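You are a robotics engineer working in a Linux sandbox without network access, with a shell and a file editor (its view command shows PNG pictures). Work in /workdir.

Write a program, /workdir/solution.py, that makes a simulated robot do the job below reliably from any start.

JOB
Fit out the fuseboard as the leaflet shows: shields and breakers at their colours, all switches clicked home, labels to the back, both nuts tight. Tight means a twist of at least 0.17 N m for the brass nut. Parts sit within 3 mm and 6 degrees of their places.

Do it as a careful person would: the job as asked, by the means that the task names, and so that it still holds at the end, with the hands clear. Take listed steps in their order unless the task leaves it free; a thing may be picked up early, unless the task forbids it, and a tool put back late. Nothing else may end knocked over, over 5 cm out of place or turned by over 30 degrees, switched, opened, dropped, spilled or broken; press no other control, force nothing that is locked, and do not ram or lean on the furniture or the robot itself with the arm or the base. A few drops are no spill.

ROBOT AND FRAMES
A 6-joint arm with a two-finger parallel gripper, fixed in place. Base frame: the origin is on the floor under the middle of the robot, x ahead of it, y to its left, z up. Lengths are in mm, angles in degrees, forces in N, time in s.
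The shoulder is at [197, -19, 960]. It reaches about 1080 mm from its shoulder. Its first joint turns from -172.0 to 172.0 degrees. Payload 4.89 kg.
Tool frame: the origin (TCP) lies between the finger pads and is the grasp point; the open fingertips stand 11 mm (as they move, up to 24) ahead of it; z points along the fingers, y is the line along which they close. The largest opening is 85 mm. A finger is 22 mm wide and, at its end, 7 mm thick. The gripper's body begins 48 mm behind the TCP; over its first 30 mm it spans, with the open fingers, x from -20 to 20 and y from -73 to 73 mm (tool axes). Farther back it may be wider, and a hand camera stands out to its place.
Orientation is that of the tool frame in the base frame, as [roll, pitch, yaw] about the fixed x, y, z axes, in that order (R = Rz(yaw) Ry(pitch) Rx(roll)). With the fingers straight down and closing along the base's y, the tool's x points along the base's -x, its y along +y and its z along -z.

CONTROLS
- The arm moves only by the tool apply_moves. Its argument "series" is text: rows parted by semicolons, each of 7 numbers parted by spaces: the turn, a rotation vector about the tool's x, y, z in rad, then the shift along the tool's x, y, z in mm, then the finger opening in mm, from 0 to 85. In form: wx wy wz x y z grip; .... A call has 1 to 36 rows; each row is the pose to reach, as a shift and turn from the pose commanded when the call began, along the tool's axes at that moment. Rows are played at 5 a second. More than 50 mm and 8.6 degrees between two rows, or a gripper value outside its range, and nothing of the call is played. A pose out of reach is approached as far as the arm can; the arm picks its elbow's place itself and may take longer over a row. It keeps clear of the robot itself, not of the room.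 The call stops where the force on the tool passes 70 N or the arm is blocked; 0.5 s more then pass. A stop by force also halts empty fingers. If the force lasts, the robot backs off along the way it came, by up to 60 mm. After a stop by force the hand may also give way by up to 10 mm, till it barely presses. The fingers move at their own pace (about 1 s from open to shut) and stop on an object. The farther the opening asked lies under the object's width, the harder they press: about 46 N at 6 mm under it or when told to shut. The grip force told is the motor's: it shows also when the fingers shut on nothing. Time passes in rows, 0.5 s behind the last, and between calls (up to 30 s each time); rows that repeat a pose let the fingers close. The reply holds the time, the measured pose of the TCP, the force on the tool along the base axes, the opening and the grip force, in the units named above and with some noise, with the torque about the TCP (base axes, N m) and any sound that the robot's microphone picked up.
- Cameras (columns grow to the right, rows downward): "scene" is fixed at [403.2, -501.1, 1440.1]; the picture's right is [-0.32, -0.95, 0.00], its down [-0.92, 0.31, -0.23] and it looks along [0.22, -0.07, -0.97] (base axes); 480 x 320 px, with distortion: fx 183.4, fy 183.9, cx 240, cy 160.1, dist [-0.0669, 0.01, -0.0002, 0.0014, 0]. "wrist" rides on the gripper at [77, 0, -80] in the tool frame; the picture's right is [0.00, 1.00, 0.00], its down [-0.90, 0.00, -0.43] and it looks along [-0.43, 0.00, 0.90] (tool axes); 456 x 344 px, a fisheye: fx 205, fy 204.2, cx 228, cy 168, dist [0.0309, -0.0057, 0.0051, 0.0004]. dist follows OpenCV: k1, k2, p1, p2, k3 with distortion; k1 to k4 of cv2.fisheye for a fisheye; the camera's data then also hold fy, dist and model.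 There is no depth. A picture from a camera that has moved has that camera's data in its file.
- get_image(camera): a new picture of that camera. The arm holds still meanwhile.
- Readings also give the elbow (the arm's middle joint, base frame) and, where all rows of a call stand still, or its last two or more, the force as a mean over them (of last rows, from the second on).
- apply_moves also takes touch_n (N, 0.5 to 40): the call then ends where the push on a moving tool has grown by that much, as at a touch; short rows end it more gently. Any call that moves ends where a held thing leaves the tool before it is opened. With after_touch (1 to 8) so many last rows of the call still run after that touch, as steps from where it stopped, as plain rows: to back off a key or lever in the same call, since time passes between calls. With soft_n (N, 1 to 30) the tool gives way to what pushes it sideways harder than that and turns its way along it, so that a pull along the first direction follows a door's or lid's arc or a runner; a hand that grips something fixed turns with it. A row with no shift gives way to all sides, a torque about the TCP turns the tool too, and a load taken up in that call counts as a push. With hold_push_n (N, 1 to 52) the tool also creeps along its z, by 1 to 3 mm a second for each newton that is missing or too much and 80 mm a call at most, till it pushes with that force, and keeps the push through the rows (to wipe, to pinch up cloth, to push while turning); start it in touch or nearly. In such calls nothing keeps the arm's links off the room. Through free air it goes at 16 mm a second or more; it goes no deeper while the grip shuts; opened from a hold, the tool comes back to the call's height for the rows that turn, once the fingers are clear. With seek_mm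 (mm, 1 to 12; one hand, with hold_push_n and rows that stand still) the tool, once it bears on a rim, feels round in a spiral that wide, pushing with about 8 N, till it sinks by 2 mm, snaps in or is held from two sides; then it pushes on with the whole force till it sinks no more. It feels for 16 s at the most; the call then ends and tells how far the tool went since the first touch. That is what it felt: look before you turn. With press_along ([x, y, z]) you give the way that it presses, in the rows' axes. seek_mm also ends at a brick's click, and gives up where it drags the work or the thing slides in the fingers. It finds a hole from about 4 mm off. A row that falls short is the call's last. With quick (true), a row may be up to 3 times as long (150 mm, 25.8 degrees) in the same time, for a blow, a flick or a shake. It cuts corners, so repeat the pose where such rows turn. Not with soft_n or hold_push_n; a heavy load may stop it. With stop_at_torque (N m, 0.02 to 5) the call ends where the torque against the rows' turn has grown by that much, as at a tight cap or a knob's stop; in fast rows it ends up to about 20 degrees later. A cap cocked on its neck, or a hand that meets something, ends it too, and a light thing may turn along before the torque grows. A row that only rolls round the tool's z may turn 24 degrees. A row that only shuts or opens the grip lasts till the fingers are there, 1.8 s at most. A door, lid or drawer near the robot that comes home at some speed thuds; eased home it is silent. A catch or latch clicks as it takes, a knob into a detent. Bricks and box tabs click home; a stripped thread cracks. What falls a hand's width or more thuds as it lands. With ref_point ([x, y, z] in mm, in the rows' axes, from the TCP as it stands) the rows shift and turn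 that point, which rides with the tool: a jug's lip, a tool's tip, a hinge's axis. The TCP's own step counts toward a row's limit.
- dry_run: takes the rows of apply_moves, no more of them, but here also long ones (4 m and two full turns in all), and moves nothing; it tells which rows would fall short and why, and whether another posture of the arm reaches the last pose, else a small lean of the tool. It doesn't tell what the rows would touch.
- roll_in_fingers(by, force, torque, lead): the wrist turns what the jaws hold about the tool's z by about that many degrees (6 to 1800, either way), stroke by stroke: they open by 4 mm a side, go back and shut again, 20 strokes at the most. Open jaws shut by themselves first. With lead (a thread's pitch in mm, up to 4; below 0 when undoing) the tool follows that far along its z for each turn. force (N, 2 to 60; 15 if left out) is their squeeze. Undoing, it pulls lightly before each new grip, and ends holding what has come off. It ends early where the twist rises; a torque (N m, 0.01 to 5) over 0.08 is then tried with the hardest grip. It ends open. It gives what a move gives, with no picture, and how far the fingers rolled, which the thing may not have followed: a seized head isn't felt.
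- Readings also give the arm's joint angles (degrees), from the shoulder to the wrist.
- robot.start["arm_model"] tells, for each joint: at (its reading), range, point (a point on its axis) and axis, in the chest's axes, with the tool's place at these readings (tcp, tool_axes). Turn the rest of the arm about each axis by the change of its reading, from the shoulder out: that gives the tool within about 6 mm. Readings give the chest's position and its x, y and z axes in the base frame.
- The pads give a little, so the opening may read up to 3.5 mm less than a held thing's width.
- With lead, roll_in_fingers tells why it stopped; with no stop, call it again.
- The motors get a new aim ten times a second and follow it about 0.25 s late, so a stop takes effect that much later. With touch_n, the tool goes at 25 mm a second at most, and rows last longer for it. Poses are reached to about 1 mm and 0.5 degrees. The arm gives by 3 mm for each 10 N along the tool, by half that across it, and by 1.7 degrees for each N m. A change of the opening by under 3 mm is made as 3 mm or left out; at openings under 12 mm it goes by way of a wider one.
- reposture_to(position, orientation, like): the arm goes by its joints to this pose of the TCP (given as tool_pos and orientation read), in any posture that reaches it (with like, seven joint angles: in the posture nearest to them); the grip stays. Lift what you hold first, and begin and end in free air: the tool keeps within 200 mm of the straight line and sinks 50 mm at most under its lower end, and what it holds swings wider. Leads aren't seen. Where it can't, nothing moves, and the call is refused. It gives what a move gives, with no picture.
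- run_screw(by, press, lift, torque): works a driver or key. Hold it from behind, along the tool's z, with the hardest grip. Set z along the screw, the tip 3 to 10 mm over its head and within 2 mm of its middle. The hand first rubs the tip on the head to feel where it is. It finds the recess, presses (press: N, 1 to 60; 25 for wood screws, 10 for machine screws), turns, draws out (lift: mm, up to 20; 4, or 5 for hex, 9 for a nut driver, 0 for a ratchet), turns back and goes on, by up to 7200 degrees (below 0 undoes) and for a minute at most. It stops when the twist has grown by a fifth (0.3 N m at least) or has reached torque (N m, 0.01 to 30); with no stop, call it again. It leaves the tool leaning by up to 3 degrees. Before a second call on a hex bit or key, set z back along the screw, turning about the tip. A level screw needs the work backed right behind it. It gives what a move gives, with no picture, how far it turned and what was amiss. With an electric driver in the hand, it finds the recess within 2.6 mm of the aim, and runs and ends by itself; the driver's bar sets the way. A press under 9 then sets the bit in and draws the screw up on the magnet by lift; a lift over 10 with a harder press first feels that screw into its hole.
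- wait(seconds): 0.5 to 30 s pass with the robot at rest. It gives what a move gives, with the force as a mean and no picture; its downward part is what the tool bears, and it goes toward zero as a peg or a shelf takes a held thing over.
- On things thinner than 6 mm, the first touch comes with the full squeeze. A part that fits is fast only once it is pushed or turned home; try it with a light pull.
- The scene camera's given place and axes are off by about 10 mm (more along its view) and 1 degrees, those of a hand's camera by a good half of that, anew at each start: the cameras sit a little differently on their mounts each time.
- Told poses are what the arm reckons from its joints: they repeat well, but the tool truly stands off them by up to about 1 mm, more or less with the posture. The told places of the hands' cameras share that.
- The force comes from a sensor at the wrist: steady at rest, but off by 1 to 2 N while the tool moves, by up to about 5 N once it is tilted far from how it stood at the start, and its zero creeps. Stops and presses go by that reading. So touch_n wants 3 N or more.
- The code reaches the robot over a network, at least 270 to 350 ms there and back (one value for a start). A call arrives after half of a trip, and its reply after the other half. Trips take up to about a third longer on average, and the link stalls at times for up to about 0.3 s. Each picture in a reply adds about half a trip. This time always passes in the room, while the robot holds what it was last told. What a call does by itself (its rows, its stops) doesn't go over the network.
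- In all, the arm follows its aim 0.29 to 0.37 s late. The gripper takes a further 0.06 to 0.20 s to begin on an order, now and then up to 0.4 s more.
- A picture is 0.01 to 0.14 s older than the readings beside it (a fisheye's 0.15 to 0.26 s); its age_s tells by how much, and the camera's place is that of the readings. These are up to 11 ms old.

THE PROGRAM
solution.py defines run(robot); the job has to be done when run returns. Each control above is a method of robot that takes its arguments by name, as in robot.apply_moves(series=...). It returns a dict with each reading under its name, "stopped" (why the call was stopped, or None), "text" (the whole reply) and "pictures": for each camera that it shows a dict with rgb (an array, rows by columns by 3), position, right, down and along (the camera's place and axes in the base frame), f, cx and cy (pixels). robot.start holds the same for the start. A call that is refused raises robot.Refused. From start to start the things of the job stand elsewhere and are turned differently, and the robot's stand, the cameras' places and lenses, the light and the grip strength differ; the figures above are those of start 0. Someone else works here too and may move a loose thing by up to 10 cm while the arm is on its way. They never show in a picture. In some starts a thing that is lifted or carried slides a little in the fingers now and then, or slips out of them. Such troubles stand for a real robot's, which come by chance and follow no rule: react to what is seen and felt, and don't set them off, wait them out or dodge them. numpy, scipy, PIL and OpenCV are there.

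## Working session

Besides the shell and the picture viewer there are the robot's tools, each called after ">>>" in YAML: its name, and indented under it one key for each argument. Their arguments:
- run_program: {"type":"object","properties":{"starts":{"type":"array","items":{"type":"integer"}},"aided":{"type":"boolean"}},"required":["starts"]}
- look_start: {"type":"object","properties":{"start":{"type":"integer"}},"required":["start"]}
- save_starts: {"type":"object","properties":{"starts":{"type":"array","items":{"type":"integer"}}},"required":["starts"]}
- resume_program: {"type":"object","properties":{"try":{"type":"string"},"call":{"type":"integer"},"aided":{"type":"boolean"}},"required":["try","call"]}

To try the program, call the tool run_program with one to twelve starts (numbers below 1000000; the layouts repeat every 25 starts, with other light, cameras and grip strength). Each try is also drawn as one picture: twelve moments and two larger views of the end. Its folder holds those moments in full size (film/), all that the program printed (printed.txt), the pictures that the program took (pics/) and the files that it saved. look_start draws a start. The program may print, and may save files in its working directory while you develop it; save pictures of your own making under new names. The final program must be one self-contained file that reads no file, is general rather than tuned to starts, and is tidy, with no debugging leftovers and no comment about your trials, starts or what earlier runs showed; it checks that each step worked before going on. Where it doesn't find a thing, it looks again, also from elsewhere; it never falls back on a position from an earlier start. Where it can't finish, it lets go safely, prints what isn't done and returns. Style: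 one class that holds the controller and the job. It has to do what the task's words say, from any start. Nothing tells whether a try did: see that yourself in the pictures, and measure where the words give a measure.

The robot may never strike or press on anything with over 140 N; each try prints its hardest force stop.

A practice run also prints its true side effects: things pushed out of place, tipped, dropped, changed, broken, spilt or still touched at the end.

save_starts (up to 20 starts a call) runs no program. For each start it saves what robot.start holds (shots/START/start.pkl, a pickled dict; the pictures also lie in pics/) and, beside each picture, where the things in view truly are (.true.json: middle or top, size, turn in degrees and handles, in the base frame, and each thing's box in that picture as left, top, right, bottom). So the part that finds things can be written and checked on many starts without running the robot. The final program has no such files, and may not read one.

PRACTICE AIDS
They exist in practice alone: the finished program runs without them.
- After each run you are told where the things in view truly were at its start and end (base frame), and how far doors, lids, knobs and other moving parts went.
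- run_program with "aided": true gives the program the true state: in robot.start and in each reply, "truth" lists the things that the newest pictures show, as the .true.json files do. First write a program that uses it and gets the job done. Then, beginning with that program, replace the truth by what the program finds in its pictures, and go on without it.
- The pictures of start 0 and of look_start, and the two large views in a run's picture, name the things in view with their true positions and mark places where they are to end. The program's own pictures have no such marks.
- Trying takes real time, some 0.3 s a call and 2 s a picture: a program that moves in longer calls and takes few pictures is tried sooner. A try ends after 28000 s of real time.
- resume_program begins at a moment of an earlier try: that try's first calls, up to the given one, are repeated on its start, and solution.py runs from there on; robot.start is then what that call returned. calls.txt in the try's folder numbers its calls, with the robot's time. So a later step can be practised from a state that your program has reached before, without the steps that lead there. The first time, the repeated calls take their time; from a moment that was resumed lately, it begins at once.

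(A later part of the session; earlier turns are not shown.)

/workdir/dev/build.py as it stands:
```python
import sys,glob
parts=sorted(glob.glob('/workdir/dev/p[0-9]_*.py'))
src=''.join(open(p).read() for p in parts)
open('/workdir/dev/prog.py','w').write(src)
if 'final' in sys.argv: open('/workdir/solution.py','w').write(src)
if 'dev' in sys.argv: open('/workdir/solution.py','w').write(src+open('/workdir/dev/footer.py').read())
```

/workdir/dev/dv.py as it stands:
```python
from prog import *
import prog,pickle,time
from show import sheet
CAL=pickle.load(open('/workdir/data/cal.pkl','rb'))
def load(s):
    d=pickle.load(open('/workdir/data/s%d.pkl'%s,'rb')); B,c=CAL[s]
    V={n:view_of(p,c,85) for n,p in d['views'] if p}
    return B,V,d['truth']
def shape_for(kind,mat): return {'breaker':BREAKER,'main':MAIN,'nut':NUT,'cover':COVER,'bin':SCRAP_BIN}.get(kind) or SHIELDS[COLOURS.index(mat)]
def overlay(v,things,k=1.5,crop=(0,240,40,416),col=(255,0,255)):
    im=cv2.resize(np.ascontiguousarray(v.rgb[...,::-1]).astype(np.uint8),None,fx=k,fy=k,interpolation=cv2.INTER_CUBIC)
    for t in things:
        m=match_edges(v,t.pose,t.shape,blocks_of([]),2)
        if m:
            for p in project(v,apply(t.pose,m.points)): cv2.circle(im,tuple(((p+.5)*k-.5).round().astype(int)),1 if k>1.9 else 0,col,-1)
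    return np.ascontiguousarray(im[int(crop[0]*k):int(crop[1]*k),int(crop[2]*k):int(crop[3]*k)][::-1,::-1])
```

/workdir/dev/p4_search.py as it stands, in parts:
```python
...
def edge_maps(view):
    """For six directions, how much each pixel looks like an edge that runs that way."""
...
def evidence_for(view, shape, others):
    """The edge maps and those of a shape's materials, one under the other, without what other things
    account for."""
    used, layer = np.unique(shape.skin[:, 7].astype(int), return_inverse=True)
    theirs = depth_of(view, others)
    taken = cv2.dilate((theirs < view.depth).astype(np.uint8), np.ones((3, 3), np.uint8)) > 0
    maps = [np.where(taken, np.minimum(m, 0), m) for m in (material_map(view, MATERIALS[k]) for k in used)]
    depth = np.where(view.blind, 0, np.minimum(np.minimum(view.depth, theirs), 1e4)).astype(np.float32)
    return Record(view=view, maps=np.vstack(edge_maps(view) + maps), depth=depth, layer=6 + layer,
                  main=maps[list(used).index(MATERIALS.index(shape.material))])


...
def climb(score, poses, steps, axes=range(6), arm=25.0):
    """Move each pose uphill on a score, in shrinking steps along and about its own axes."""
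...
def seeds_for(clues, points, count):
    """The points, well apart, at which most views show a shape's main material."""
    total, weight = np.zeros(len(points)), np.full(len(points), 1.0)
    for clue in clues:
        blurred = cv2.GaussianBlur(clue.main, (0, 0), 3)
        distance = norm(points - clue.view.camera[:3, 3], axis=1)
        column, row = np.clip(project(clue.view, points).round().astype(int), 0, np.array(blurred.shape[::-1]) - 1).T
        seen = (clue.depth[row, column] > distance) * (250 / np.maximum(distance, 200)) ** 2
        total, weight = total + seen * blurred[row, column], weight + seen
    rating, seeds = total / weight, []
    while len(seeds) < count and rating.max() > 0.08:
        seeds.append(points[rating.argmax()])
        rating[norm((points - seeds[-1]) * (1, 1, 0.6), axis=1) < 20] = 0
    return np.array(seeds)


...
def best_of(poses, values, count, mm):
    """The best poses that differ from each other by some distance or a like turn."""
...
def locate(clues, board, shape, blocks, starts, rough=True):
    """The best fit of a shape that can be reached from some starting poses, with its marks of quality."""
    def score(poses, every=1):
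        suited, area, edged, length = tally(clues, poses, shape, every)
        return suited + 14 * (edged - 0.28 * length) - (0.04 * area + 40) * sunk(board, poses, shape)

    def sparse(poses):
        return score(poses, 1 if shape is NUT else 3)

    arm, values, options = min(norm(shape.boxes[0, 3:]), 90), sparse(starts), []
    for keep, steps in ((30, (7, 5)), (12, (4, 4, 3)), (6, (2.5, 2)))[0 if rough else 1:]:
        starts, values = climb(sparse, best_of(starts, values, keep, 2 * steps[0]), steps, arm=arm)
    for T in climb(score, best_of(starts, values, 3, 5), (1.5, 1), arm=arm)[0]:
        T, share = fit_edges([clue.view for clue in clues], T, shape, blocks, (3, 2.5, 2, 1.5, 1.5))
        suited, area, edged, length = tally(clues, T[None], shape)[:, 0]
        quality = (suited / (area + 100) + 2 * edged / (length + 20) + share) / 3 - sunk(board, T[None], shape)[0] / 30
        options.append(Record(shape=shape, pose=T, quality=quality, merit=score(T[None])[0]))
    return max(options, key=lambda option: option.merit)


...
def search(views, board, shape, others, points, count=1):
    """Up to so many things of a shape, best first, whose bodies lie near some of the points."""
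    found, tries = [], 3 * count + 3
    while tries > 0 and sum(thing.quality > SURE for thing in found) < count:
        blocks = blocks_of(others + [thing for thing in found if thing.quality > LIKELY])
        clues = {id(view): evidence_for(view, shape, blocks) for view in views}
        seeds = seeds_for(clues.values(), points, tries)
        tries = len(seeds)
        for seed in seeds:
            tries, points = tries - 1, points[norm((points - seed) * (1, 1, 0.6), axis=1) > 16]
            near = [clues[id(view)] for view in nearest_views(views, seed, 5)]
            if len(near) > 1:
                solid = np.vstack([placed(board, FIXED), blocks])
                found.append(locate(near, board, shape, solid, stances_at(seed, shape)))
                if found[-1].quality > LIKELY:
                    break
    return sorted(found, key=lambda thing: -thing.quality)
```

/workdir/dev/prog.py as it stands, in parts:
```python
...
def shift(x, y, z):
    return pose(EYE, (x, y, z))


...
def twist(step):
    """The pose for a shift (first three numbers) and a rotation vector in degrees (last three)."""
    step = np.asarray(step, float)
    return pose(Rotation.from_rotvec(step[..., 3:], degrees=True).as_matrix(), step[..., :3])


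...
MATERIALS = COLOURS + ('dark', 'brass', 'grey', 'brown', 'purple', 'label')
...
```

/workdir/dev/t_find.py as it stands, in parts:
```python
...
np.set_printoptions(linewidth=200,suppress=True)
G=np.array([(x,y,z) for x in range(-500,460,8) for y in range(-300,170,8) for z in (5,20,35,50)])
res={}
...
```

View /tmp/a.png

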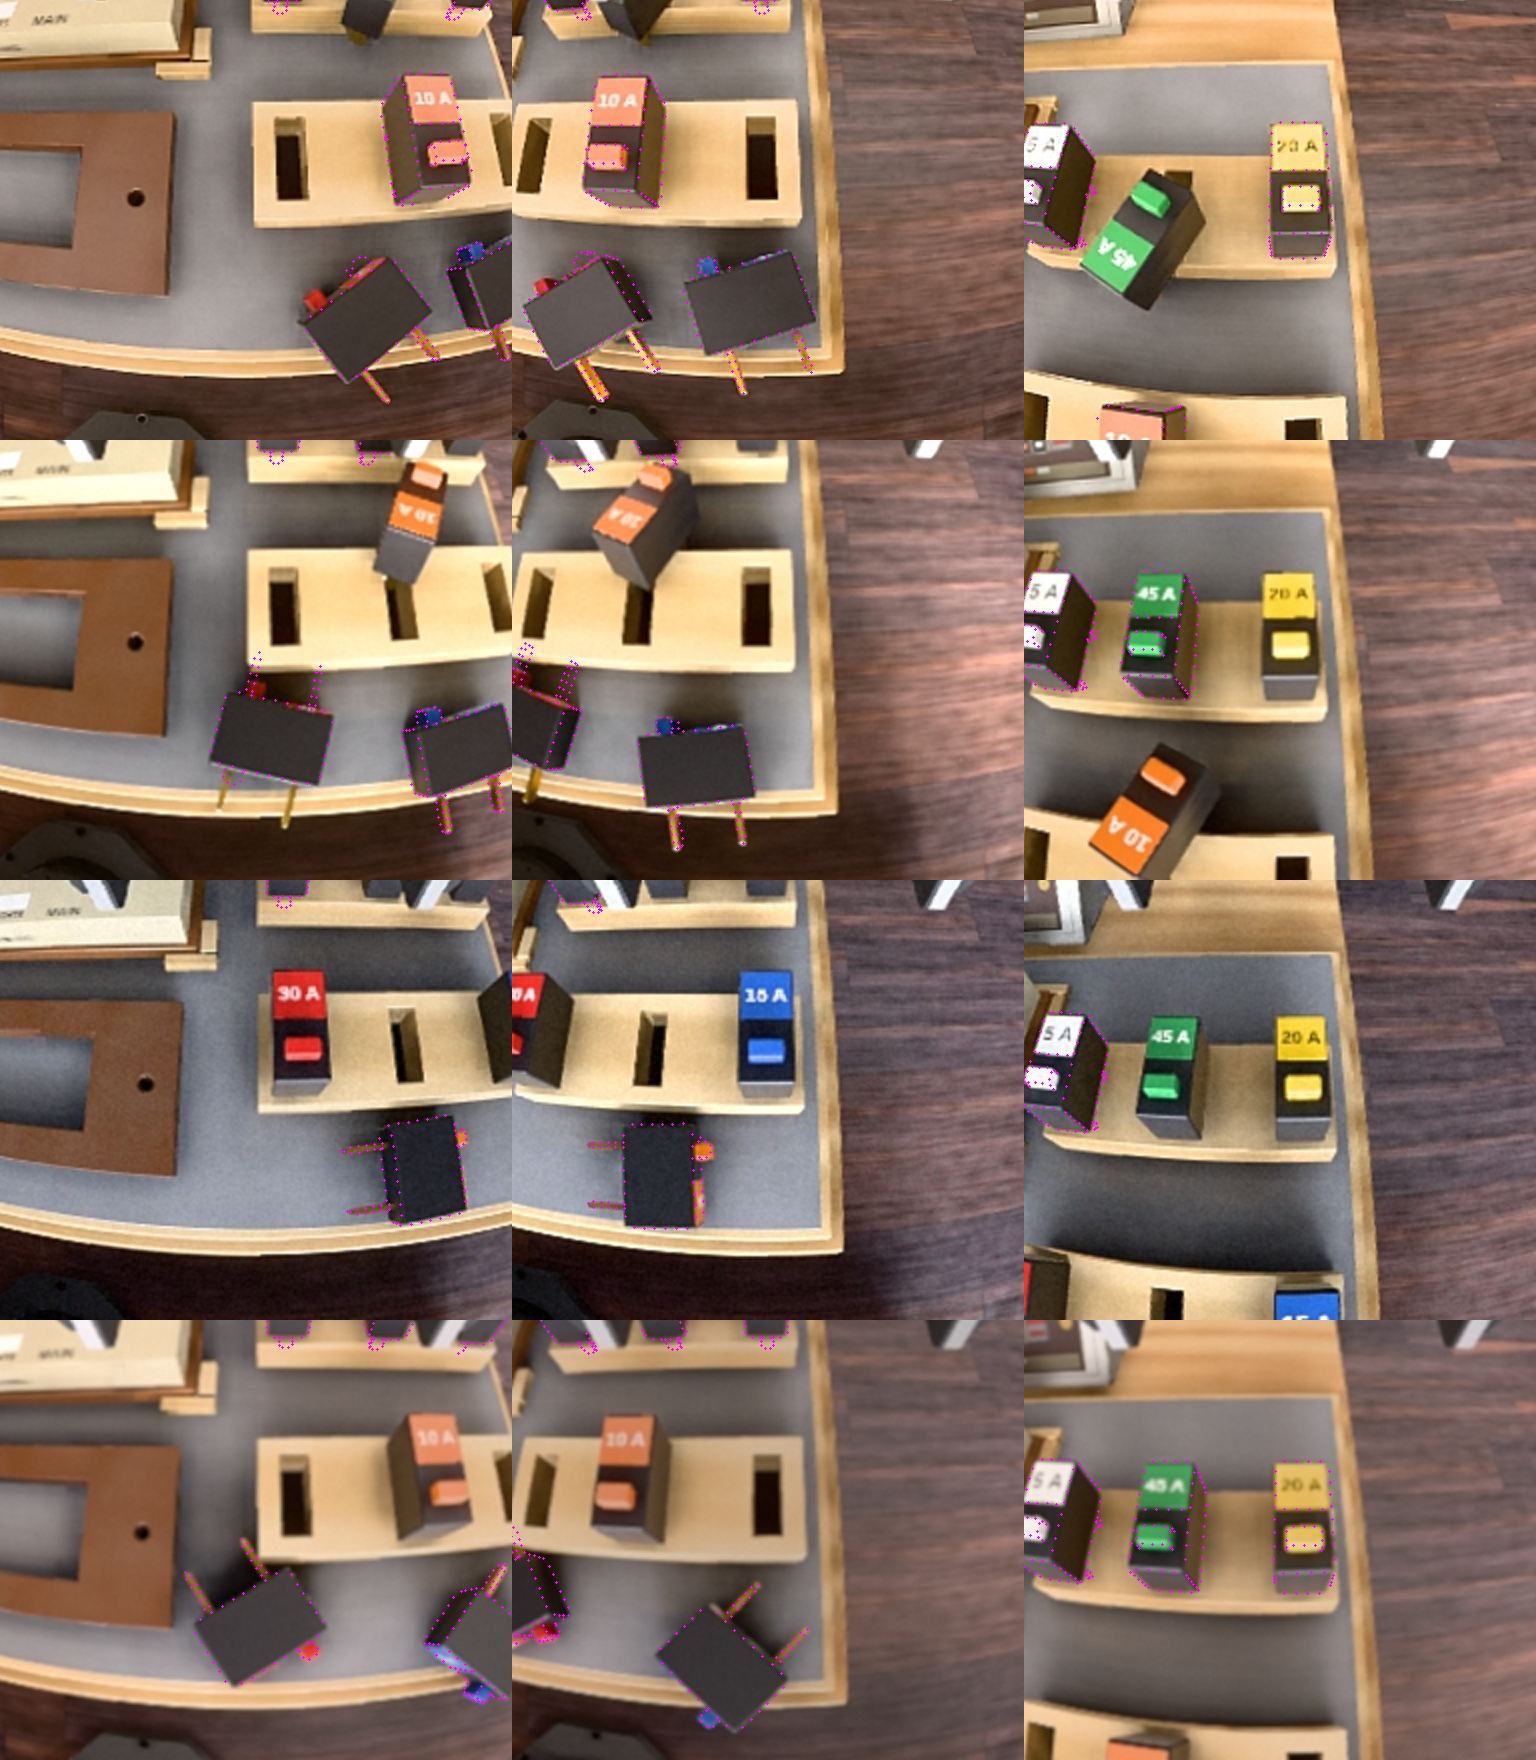

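```bash
cd /workdir/dev; python - <<'E'
s=open('p4_search.py').read()
s=s.replace('''        blurred = cv2.GaussianBlur(clue.main, (0, 0), 3)
''','''        blurred = cv2.GaussianBlur(clue.main, (0, 0), 3) - 0.5 * (cv2.blur(clue.main, (71, 71)) + 1)
''')
s=s.replace('''    return Record(view=view, maps=np.vstack(edge_maps(view) + maps), depth=depth, layer=6 + layer,
                  main=maps[list(used).index(MATERIALS.index(shape.material))])''','''    main = np.maximum(maps[list(used).index(MATERIALS.index(shape.material))], np.minimum(np.max(maps, 0), shape.trim))
    return Record(view=view, maps=np.vstack(edge_maps(view) + maps), depth=depth, layer=6 + layer, main=main)''')
s=s.replace("rating.max() > 0.08","rating.max() > -0.1").replace("rating[norm((points - seeds[-1]) * (1, 1, 0.6), axis=1) < 20] = 0","rating[norm((points - seeds[-1]) * (1, 1, 0.6), axis=1) < 20] = -1")
s=s.replace("total, weight = np.zeros(len(points)), np.full(len(points), 1.0)","total, weight = np.full(len(points), -0.5), np.full(len(points), 0.5)")
s=s.replace('''    for keep, steps in ((30, (7, 5)), (12, (4, 4, 3)), (6, (2.5, 2)))[0 if rough else 1:]:
        starts, values = climb(sparse, best_of(starts, values, keep, 2 * steps[0]), steps, arm=arm)
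    for T in climb(score, best_of(starts, values, 3, 5), (1.5, 1), arm=arm)[0]:
''','''    for keep, steps in ((30, (7, 5)), (12, (4, 4, 3)), (6, (2.5, 2)))[0 if rough else 1:]:
        starts, values = climb(sparse, best_of(starts, values, keep, 2 * steps[0]), steps, arm=arm)
    starts = best_of(starts, values, 3, 5)
    if shape.kind in ('breaker', 'main', 'nut'):
        middle = shift(*shape.boxes[0, :3])
        starts = np.vstack([starts, starts[0] @ middle @ twist(180 * np.eye(6)[3:]) @ inv(middle)])
    for T in best_of(*climb(score, starts, (2, 1.5, 1), arm=arm), 3, 4):
''')
s=s.replace("found, tries = [], 3 * count + 3","found, tries = [], 4 * count + 4")
s=s.replace("np.minimum(np.max(maps, 0), shape.trim)","np.minimum(np.max(maps, 0), 0.4)")
open('p4_search.py','w').write(s)
s=open('t_find.py').read()
s=s.replace("range(-500,460,8) for y in range(-300,170,8) for z in (5,20,35,50)]","range(-480,400,8) for y in range(-256,180,8) for z in (5,20,35,50) if y<130 or x<-200]")
open('t_find.py','w').write(s)
E
cat > all.sh <<'E'
export OMP_NUM_THREADS=1 OPENBLAS_NUM_THREADS=1; cd /workdir/dev; python build.py; (python $1 'range(0,25,2)' $2 > /tmp/o1 2>&1 &  python $1 'range(1,25,2)' $2 > /tmp/o2 2>&1; wait); sort -s -n -k1,1 /tmp/o1 /tmp/o2
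E
bash all.sh t_find.py
```

```text
0 5s b:90 90 88 87 84 80 | m:73 | g:96 | r:101 | y:96 5!255/78 | b:98 | o:98 | w:92 | n:96 75!3/1
1 5s b:89 86 85 83 83 80 25!94/89 | m:73 | g:81 | r:97 | y:96 8!216/80 | b:94 | o:96 | w:87 | n:96 76!4/2
2 7s b:93 90 87 85 85 78 45!31/87 | m:67 35!339/5 | g:96 | r:100 | y:96 18!235/7 | b:99 | o:95 | w:86 | n:94 89
3 5s b:89 87 87 82 81!3/3 79 26!44/92 | m:81 | g:96 | r:100 | y:96 15!164/87 | b:98 | o:96 | w:91 | n:95 90
4 8s b:91 88 88 85 79 79 55!27/3 | m:70 35!147/7 | g:91 | r:102 | y:99 20!247/70 | b:89!4/2 | o:98 | w:95 | n:94 93
5 7s b:89 86 85 82 77 73 11!84/90 | m:69 33!163/6 | g:96 | r:100 | y:98 21!253/64 | b:99 53!16/2 | o:98 | w:90 | n:94 93
6 13s b:88 88 84 82 81 43!601/88 36!49/2 | m:68 42!204/20 | g:98 | r:100 | y:100 24!272/63 | b:91 | o:96 | w:90 | n:88 67!3/1 65!81/2
7 11s b:90 88 88 84 47!595/9 41!361/105 41!297/85 | m:69 35!163/92 | g:91 | r:99 | y:99 30!229/75 | b:67!15/14 66 | o:98 | w:94 | n:94 93
8 9s b:92 87 87 85 84 78 51!32/8 | m:70 33!197/23 | g:94 | r:99 | y:98 8!187/83 | b:102 | o:97 | w:89 | n:95 87
9 7s b:89!3/3 87 83 82 81 75 32!92/90 | m:62 37!301/1 | g:81 | r:94 | y:98 | b:98 | o:96 | w:88 | n:92 91
10 5s b:90 89 88 88 84 80 13!318/13 | m:75 | g:98 | r:100 | y:99 8!198/81 | b:102 | o:96 | w:87 | n:94 84
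11 12s b:86 84 83 82 82 71!36/1 70 | m:69 32!214/7 | g:91 | r:98 | y:91 16!284/90 | b:90 | o:90 | w:84 | n:91 85
12 8s b:92 90 89 87 87 81 44!26/98 | m:71 38!205/7 | g:91 | r:101 | y:82!6/5 19!268/87 | b:102 47!21/11 | o:98 | w:90 | n:96 94
13 5s b:89 89 88 86 86 84 18!88/82 | m:76 | g:99 | r:103 | y:99 29!230/71 | b:98 | o:100 | w:91 | n:97 96
14 7s b:92 91 90 87 86 81 53!22/3 | m:37!191/88 35!335/92 | g:94 | r:102 | y:97 10!248/70 | b:97 | o:98 | w:92 | n:84 72
15 7s b:87!3/3 86 86 83 82!3/1 82 | m:71 39!354/30 | g:94 | r:97 | y:95 7!220/81 | b:88 | o:93 | w:81 | n:94 88
16 5s b:90 89 89 87 85 84 | m:80 | g:93 | r:101 | y:94 9!214/80 | b:78!7/6 | o:93 | w:88 | n:96 90
17 7s b:91 90 86 86 86 84 12!86/90 | m:69 42!293/12 | g:90 | r:100 | y:98 4!153/83 | b:99 | o:97 | w:92 | n:95 90
18 7s b:87 85 83 83 78 76 5!85/90 | m:71 57 | g:86 | r:99 | y:93 22!277/56 | b:96 | o:89 | w:94 | n:96 89
19 7s b:91 87 86 86 80 75 10!84/90 | m:67 36!174/5 | g:92 | r:98 | y:96 10!235/70 | b:101 | o:92 | w:84 | n:94 78
20 7s b:92 90 90 86 86 83 36!31/84 | m:60 60 | g:91 | r:100 | y:97 14!243/58 | b:98 | o:94 | w:86 | n:96 93
21 6s b:93 88 87 86 85 84 53!5/1 | m:71 36!238/8 | g:91 | r:99 | y:98 13!215/4 | b:98 | o:94 | w:89 | n:92 88
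22 5s b:89 86 84 84 82 78 58!26/25 | m:73 | g:96 | r:96 | y:95 16!217/89 | b:96 | o:94 | w:84 | n:94 86
23 7s b:90 89 89 88 84 78 37!48/86 | m:68 37!89/14 | g:98 | r:100 | y:96 7!175/68 | b:99 | o:96 | w:86 | n:95 90
24 4s b:91 89 89 88 83 74 | m:79 | g:94 | r:101 | y:92 | b:96 | o:97 | w:91 | n:85!1/8 74
```

```bash
cd /workdir/dev; ls; cat build.py; cat p1_geometry.py p2_shapes.py
```

```text
__pycache__
all.sh
build.py
dv.py
ex.py
geo.py
he0.npy
lib0.py
meas.py
meas0.pkl
meas1.pkl
meas2.py
p1_geometry.py
p2_shapes.py
p3_vision.py
p4_search.py
prog.py
show.py
survey_sol.py
sv.py
sv2.py
t1.py
t_cal.py
t_col.py
t_col2.py
t_col3.py
t_find.py
t_map.py
t_ov.py
import sys,glob
parts=sorted(glob.glob('/workdir/dev/p[0-9]_*.py'))
src=''.join(open(p).read() for p in parts)
open('/workdir/dev/prog.py','w').write(src)
if 'final' in sys.argv: open('/workdir/solution.py','w').write(src)
if 'dev' in sys.argv: open('/workdir/solution.py','w').write(src+open('/workdir/dev/footer.py').read())
"""Fit out the fuseboard: shields, breakers, main switch, cover frame and two brass nuts.

The hand camera is calibrated on the board, and every part is found by fitting its shape to several
pictures. A planner picks grasps that are clear of the surroundings, and stands a toppled part up
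or lays it down anew where it cannot go to its place in one go. Each step is checked by eye or feel.

Lengths are in mm. Poses are 4 x 4 matrices in the robot's base frame. The board frame has its
origin on the mat under the middle of the row of pockets, x to the right and y to the back.
"""
import itertools
from types import SimpleNamespace as Record

import cv2
import numpy as np
from numpy.linalg import inv, norm
from scipy.ndimage import gaussian_filter1d
from scipy.optimize import least_squares, linear_sum_assignment
from scipy.spatial.transform import Rotation

# ------------------------------------------------------------------------------------------ poses

EYE = np.eye(3)
UP = EYE[2]
FINGERS_DOWN = np.diag([1.0, -1.0, -1.0])


def pose(rotation=EYE, position=(0, 0, 0)):
    """The pose, or the stack of poses, with this rotation and position."""
    rotation, position = np.asarray(rotation, float), np.asarray(position, float)
    out = np.zeros(np.broadcast_shapes(rotation.shape[:-2], position.shape[:-1]) + (4, 4))
    out[..., :3, :3], out[..., :3, 3], out[..., 3, 3] = rotation, position, 1
    return out


def shift(x, y, z):
    return pose(EYE, (x, y, z))


def turn(axis, degrees):
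    return Rotation.from_euler(axis, degrees, degrees=True).as_matrix()


def twist(step):
    """The pose for a shift (first three numbers) and a rotation vector in degrees (last three)."""
    step = np.asarray(step, float)
    return pose(Rotation.from_rotvec(step[..., 3:], degrees=True).as_matrix(), step[..., :3])


def untwist(T):
    return np.concatenate([T[..., :3, 3], Rotation.from_matrix(T[..., :3, :3]).as_rotvec(degrees=True)], -1)


def apply(T, points):
    """Points moved by a pose; a stack of poses gives a stack of point sets."""
    points = np.asarray(points, T.dtype)
    if T.ndim == 2:
        return points @ T[:3, :3].T + T[:3, 3]
    return points @ np.swapaxes(T[..., :3, :3], -1, -2) + T[..., None, :3, 3]


def moved(T, by):
    """The pose shifted along the base axes."""
    return pose(EYE, by) @ T


def apart(A, B):
    """Distance and angle between two poses."""
    step = untwist(inv(A) @ B)
    return norm(step[..., :3], axis=-1), norm(step[..., 3:], axis=-1)


def line(A, B, mm=40.0, degrees=7.5):
    """Poses from A (left out) straight to B, in steps no longer than given."""
    step = untwist(inv(A) @ B)
    count = int(np.ceil(max(1, norm(step[:3]) / mm, norm(step[3:]) / degrees)))
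    return list(A @ twist(np.arange(1, count + 1)[:, None] / count * step))


def lean(direction):
    """Angle of a unit vector from the vertical."""
    return np.degrees(np.arccos(np.clip(direction[..., 2], -1, 1)))


def heading_of(direction):
    return np.degrees(np.arctan2(direction[..., 1], direction[..., 0]))


def level(T):
    """The pose stood upright, with the heading of its x axis kept."""
    return pose(turn('z', heading_of(T[:3, 0])), T[:3, 3])


def dot(a, b):
    return (a * b).sum(-1)


# -------------------------------------------------------------------------------------------- arm

ARM_ROOT = np.array([60.0, 0.0, 960.0])
UPPER_ARM, FOREARM, WRIST_ASIDE, WRIST_AHEAD, HAND_LENGTH = 425.0, 392.0, 134.0, 100.0, 242.0
JOINT_LOW = np.array([-165, -60, 14, -30, 32, -168])
JOINT_HIGH = np.array([60, 100, 155, 222, 136, 168])


def arm_axes(first):
    """The directions ahead of and to the left of the arm for angles (rad) of its first joint."""
    c, s = np.cos(first), np.sin(first)
    return np.stack([c, s, 0 * c], -1), np.stack([-s, c, 0 * c], -1)


def joints_for(T):
    """The six joint angles, elbow up, for tool poses; NaN where one is out of reach."""
    x, z = T[..., :3, 0], T[..., :3, 2]
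    wrist = T[..., :3, 3] - HAND_LENGTH * z - ARM_ROOT
    with np.errstate(invalid='ignore', divide='ignore'):
        q1 = np.arctan2(wrist[..., 1], wrist[..., 0]) - np.arcsin(WRIST_ASIDE / norm(wrist[..., :2], axis=-1))
        ahead, left = arm_axes(q1)
        link = np.cross(z, left)
        link /= norm(link, axis=-1, keepdims=True)
        end = wrist - WRIST_AHEAD * link
        r, h = dot(end, ahead), end[..., 2]
        q3 = np.arccos((r * r + h * h - UPPER_ARM ** 2 - FOREARM ** 2) / (2 * UPPER_ARM * FOREARM))
        q2 = np.arctan2(r, h) - np.arctan2(FOREARM * np.sin(q3), UPPER_ARM + FOREARM * np.cos(q3))
        q4 = q2 + q3 + np.arctan2(link[..., 2], dot(link, ahead))
        q5 = np.arccos(dot(z, left))
        q6 = np.arctan2(dot(np.cross(x, link), z), -dot(link, x))
    return np.degrees(np.stack([q1, q2, q3, q4, q5, q6], -1))


def arm_chain(joints):
    """The tool pose for joint angles, and points along the forearm and the wrist."""
    q1, q2, q3, q4, q5, q6 = np.moveaxis(np.radians(joints)[..., None], -2, 0)
    ahead, left = arm_axes(q1[..., 0])
    elbow = ARM_ROOT + UPPER_ARM * (np.sin(q2) * ahead + np.cos(q2) * UP)
    end = elbow + FOREARM * (np.sin(q2 + q3) * ahead + np.cos(q2 + q3) * UP)
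    link = np.cos(q4 - q2 - q3) * ahead + np.sin(q4 - q2 - q3) * UP
    wrist = end + WRIST_ASIDE * left + WRIST_AHEAD * link
    z = np.cos(q5) * left + np.sin(q5) * np.cross(left, link)
    x = -np.cos(q6) * link - np.sin(q6) * np.cross(z, link)
    points = [(elbow + end) / 2, end - 15 * left, end + 60 * left, end + WRIST_ASIDE * left - 20 * link,
              end + WRIST_ASIDE * left + 40 * link, wrist - 20 * z, wrist + 30 * z]
    return pose(np.stack([x, np.cross(z, x), z], -1), wrist + HAND_LENGTH * z), np.stack(points, -2)


def allowed(joints):
    """Whether the arm is inside its limits and clear of its own stand."""
    with np.errstate(invalid='ignore'):
        clear = joints[..., 0] > -108 - 0.5 * np.maximum(joints[..., 1] - 32, 0)
        return clear & ((joints > JOINT_LOW) & (joints < JOINT_HIGH)).all(-1)


def joint_line(a, b):
    """Tool poses, each within a row's limits of the one before, as the joints go from a to b."""
    path = arm_chain(a + np.linspace(0, 1, 21)[:, None] * (b - a))[0]
    mm, degrees = apart(path[:-1], path[1:])
    count = int(np.ceil(20 * max(mm.max() / 42, degrees.max() / 7.8, 0.01)))
    return arm_chain(a + np.arange(1, count + 1)[:, None] / count * (b - a))[0]


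def fingertip(gap):
    """How far the fingertips stand ahead of the TCP at this opening."""
    return np.sqrt(57.5 ** 2 - (gap / 2 - 5.5) ** 2) - 33


CAMERA_MOUNT = pose(turn('y', -25.53) @ turn('z', 90), (77, 0, -80))


def camera_at(position, heading, tilt=0.0):
    """The tool pose that puts the camera at a place. It stands off the tool towards the heading;
    tilt raises its view on the fingers' side."""
    rotation = turn('z', heading) @ FINGERS_DOWN @ turn('y', -tilt)
    return pose(rotation, np.asarray(position) - rotation @ CAMERA_MOUNT[:3, 3])


# ----------------------------------------------------------------------------------------- shapes

COLOURS = ('green', 'red', 'yellow', 'blue', 'orange', 'white')
MATERIALS = COLOURS + ('dark', 'brass', 'grey', 'brown', 'purple', 'label')
POCKETS = -98.0 + 30 * np.arange(6)
MAIN_POCKET, STUD, SWATCH_ROW = 93.0, 148.0, -56.3
BOARD_TOP, POCKET_FLOOR, BOSS_TOP, STUD_TOP, TABLE = 40.0, 35.0, 49.3, 72.7, -12.0
RACKS, RACK_TOP = ((286.5, -144.0), (286.5, -23.7)), 26.0
HOLDER, HOLDER_TOP = (-307.4, 19.5), 18.0
CORNERS = np.array(list(itertools.product((-1, 1), repeat=3)))


def box(x, y, z):
    """Centre and half size of a box given by its ranges; one number is a range about zero."""
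    low, high = np.array([(-r, r) if np.isscalar(r) else r for r in (x, y, z)], float).T
    return np.r_[(low + high) / 2, (high - low) / 2]


def around(middle, half):
    return middle - half, middle + half


def edge(a, b, facing, also_facing, spacing, rounded=False):
    """Samples of an edge: place, direction, the normals on its two sides, whether it only shows
    as the outline of a round surface, and the length that a sample stands for."""
    count = int(np.ceil(norm(b - a) / spacing))
    places = a + (0.05 + 0.9 * (np.arange(count)[:, None] + 0.5) / count) * (b - a)
    return np.c_[places, np.tile(np.r_[(b - a) / norm(b - a), facing, also_facing, rounded, norm(b - a) / count], (count, 1))]


def box_edges(solid, spacing, footed=True):
    found = []
    for k, s, t in itertools.product(range(3), (-1, 1), (-1, 1)):
        one, other, along = s * EYE[k - 1], t * EYE[k - 2], solid[3:] * EYE[k]
        if footed or one[2] + other[2] >= 0 and min(one[2], other[2]) >= 0:
            middle = solid[:3] + solid[3:] * (one + other)
            found.append(edge(middle - along, middle + along, one, other, spacing))
    return np.vstack(found)


def frame_edges(x, y, z, spacing):
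    """The four sides of a level rectangle that faces up."""
    flat = box(x, y, (z, z))
    corners = flat[:3] + flat[3:] * np.array([(-1, -1, 0), (1, -1, 0), (1, 1, 0), (-1, 1, 0)])
    return np.vstack([edge(corners[k - 1], corners[k], UP, UP, spacing) for k in range(4)])


def spokes(count, offset=0.0):
    angle = (np.arange(count) + offset) * 2 * np.pi / count
    return np.c_[np.cos(angle), np.sin(angle), 0 * angle]


def ring_edges(centre, radius, count, facing=UP, walled=True):
    out, face = spokes(count), np.tile(facing, (count, 1))
    return np.c_[centre + radius * out, np.cross(UP, out), face, out if walled else face,
                 np.tile((0, 2 * np.pi * radius / count), (count, 1))]


def tube_edges(x, radius, low, high, spacing):
    return np.vstack([edge(radius * out + (x, 0, low), radius * out + (x, 0, high), before, after, spacing, True)
                      for out, before, after in zip(spokes(36), spokes(36, -0.5), spokes(36, 0.5))])


def inside(points, solid, margin=0.0):
    return (abs(points - solid[:3]) <= solid[3:] + margin).all(-1)


def box_skin(solid, material, spacing):
    """Samples of a box's faces: place, normal, area and material."""
    found = []
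    for k, side in itertools.product(range(3), (-1, 1)):
        counts = np.where(np.arange(3) == k, 1, np.ceil(2 * solid[3:] / spacing)).astype(int)
        grid = (np.indices(counts).reshape(3, -1).T + 0.5) / counts * 2 - 1 + side * EYE[k]
        area = 4 * solid[3:].prod() / solid[3 + k] / len(grid)
        rest = np.r_[side * EYE[k], area, MATERIALS.index(material)]
        found.append(np.c_[solid[:3] + grid * solid[3:], np.tile(rest, (len(grid), 1))])
    return np.vstack(found)


def shape_of(kind, pieces, marks=(), paints=(), **more):
    """A shape made of boxes, each given with its material and the spacing of its samples."""
    boxes = np.array([solid for solid, _, _ in pieces])
    skin = np.vstack([box_skin(*piece) for piece in pieces])
    edges = np.vstack([box_edges(solid, min(spacing, 8)) for solid, _, spacing in pieces] + list(marks))
    for solid in boxes:
        skin = skin[~inside(skin[:, :3] + 0.1 * skin[:, 3:6], solid)]
        edges = edges[~inside(edges[:, :3] + 0.1 * (edges[:, 6:9] + edges[:, 9:12]), solid, 0.01)]
    for region, material in paints:
        skin[inside(skin[:, :3], region), 7] = MATERIALS.index(material)
    return Record(kind=kind, boxes=boxes, skin=skin, edges=edges, material=pieces[0][1], **more)


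STANDING = [EYE]
ON_SIDE = [turn('y', 90), turn('y', -90)]
ON_END = [turn('x', 90), turn('x', -90)]


def shield_shape(index):
    slots = [frame_edges(5.5 - index / 2, around(y, 1.7), 7, 6) for y in (-16, 16)]
    return shape_of('shield', [(box(13, 29, 7), COLOURS[index], 6)], slots, stances=STANDING + ON_SIDE[:1], turns=180)


def switch_shape(kind, body, material, toggle, blades, label_from, colour, weight):
    """A breaker or the main switch: a body with a toggle and a label on top and two blades below."""
    width, top = body[3], body[2] + body[5]
    pieces = [(body, material, 7), (toggle, colour, 5)]
    pieces += [(box(blades[0], around(y, 1.4), (blades[1], body[2] - body[5])), 'brass', 5) for y in (-16, 16)]
    label = edge(np.array([-width, label_from, top]), np.array([width, label_from, top]), UP, UP, 6)
    shape = shape_of(kind, pieces, [label], [(box(width, (label_from, 26), around(top, 0.1)), colour)],
                     stances=STANDING + ON_SIDE + ON_END, turns=360)
    shape.skin[shape.skin[:, 7] != MATERIALS.index(material), 6] *= weight
    return shape


def nut_shape():
    def band(radius, z, count, area, facing=None, material='brass'):
        normals = spokes(count) if facing is None else np.tile(facing, (count, 1))
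        return np.c_[radius * spokes(count) + z * UP, normals, np.tile((area, MATERIALS.index(material)), (count, 1))]

    skin = [band(12.3, z, 16, 26) for z in (-3.5, 2, 7.5)] + [band(8, -8.5, 10, 22), band(1.5, -10.5, 3, 30, -UP, 'dark')]
    skin += [band(radius, 10.5, count, 19, UP) for radius, count in ((2.5, 3), (6.5, 8), (10.3, 14))]
    skin += [band(6, -10.5, 8, 20, -UP), band(10.3, -6.2, 14, 19, -UP)]
    edges = [ring_edges(10.3 * UP, 12.3, 20), ring_edges(-6.2 * UP, 12.3, 20, -UP), tube_edges(0, 12.3, -5, 9, 4),
             ring_edges(-10.5 * UP, 8, 14, -UP), tube_edges(0, 8, -10, -7, 4)]
    return Record(kind='nut', boxes=np.array([box(12.3, 12.3, (-6.2, 10.5)), box(8, 8, (-10.5, -6.2))]),
                  skin=np.vstack(skin), edges=np.vstack(edges), material='brass',
                  stances=STANDING + ON_SIDE + [FINGERS_DOWN], turns=180)


def cover_shape():
    bars = [box(165, (28.7, 49), 6), box(165, (-49, -28.7), 6), box((115, 165), 28.7, 6), box((-165, -115), 28.7, 6)]
    shape = shape_of('cover', [(bar, 'brown', 14) for bar in bars], stances=STANDING, turns=180)
    holes = [ring_edges((x, 0, 6), 4, 8, walled=False) for x in (-STUD, STUD)]
    shape.edges = np.vstack([box_edges(box(165, 49, 6), 10), frame_edges(115, 28.7, 6, 9)] + holes)
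    return shape


def board_shape():
    body = box(165.2, (-73.6, 50.4), (0, BOARD_TOP))
    edges = [frame_edges(165.2, (-73.6, 50.4), BOARD_TOP, 10),
             frame_edges(around(MAIN_POCKET, 19.6), 26.3, BOARD_TOP, 9)]
    for index, x in enumerate(POCKETS):
        edges += [frame_edges(around(x, 13.5), 29.4, BOARD_TOP, 10),
                  frame_edges(around(x, 12.6), around(SWATCH_ROW, 5.6), BOARD_TOP, 6.5)]
        edges += [frame_edges(around(x, 5.5 - index / 2), around(y, 1.6), POCKET_FLOOR, 6) for y in (-16, 16)]
    edges += [frame_edges(around(MAIN_POCKET, 7.5), around(y, 1.6), POCKET_FLOOR, 6) for y in (-16, 16)]
    boxes = [box(165.2, (-73.6, 50.4), (0, POCKET_FLOOR)), box(165.2, (-73.6, -29.6), (0, BOARD_TOP)),
             box(165.2, (29.6, 50.4), (0, BOARD_TOP))]
    for x in (-STUD, STUD):
        edges += [ring_edges((x, 0, BOSS_TOP), 11, 12), tube_edges(x, 3, BOSS_TOP + 2, STUD_TOP - 2, 4)]
        boxes += [box(around(x, 3), 3, (BOSS_TOP, STUD_TOP)), box(around(x, 11), 11, (BOARD_TOP, BOSS_TOP)),
                  box(around(0.94 * x, 26), 30, (0, BOARD_TOP))]
    return Record(kind='board', boxes=np.array(boxes), edges=np.vstack(edges), body=body)


def tray_shape():
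    """The mat that everything stands on, with the two racks and the main switch's holder."""
    stands = [box(around(x, 78.2), around(y, 30), (0, RACK_TOP)) for x, y in RACKS]
    stands.append(box(around(HOLDER[0], 27.2), around(HOLDER[1], 32.5), (0, HOLDER_TOP)))
    edges = [box_edges(stand, 9, footed=False) for stand in stands] + [frame_edges(374.8, (-237.6, 100), 0, 12)]
    edges += [frame_edges(around(x + dx, 7.4), around(y, 20.8), RACK_TOP, 9) for x, y in RACKS for dx in (-60, 0, 60)]
    stops = [box(around(x, 18), around(y, 18), (0, 14)) for x in (-162, 162) for y in (-70, 47)]
    return Record(kind='tray', boxes=np.array([box(380, (-243, 105), (TABLE, 0))] + stands + stops),
                  edges=np.vstack(edges))


SHIELDS = [shield_shape(index) for index in range(6)]
BREAKER = switch_shape('breaker', box(12, 26, (-9.8, 25.5)), 'dark', box(7, (-17.3, -9.3), (25.5, 33.5)),
                       (4, -33.3), 1.7, 'label', 2.0)
MAIN = switch_shape('main', box(19, 26, (-21, 29)), 'grey', box(13, (-19, -10), (29, 36)), (7, -36), 0, 'red', 3.0)
SCRAP_BIN = shape_of('bin', [(box(45, 62, 12), 'purple', 12)], stances=STANDING, turns=180)
NUT, COVER, BOARD, TRAY = nut_shape(), cover_shape(), board_shape(), tray_shape()
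FIXED = np.vstack([BOARD.boxes, TRAY.boxes])


def finger_boxes(gap, widest=None):
    """Boxes round the two fingers in the tool frame, for one opening or for a range of them."""
    widest = widest or gap
    near, far, tip, base = gap / 2, widest / 2, fingertip(gap), fingertip(widest)
    one = np.array([box(11, (near, far + 7.5), (base - 38, tip)), box(8, (near, far + 13.5), (base - 38, tip - 7)),
                    box(14, (near, far + 32), (base - 57, tip - 38)), box(20, (near, far + 42), (-60, tip - 54))])
    return np.vstack([one, one * (1, -1, 1, 1, 1, 1)])


PALM = np.array([box(20, 73, (-78, -48)), box(38, 70, (-100, -78)), box(40, 42, (-160, -100)),
                 box(48, 48, (-300, -160))])
CAMERA_CASE = np.array([box((58, 100), 24, (-120, -70)), box((35, 85), 18, (-135, -95))])


def placed(T, boxes):
    """Boxes at a pose, each as a row of its centre, half size and three axes."""
    axes = np.broadcast_to(np.swapaxes(T[..., None, :3, :3], -1, -2), T.shape[:-2] + (len(boxes), 3, 3))
    centres = apply(T, boxes[:, :3])
    return np.concatenate([centres, np.broadcast_to(boxes[:, 3:], centres.shape),
                           axes.reshape(centres.shape[:-1] + (9,))], -1)


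def blocks_of(things):
    return np.vstack([np.zeros((0, 15))] + [placed(thing.pose, thing.shape.boxes) for thing in things])


def corners_of(blocks):
    axes = blocks[..., 6:].reshape(blocks.shape[:-1] + (3, 3))
    return blocks[..., None, :3] + (CORNERS * blocks[..., None, 3:6]) @ axes
```

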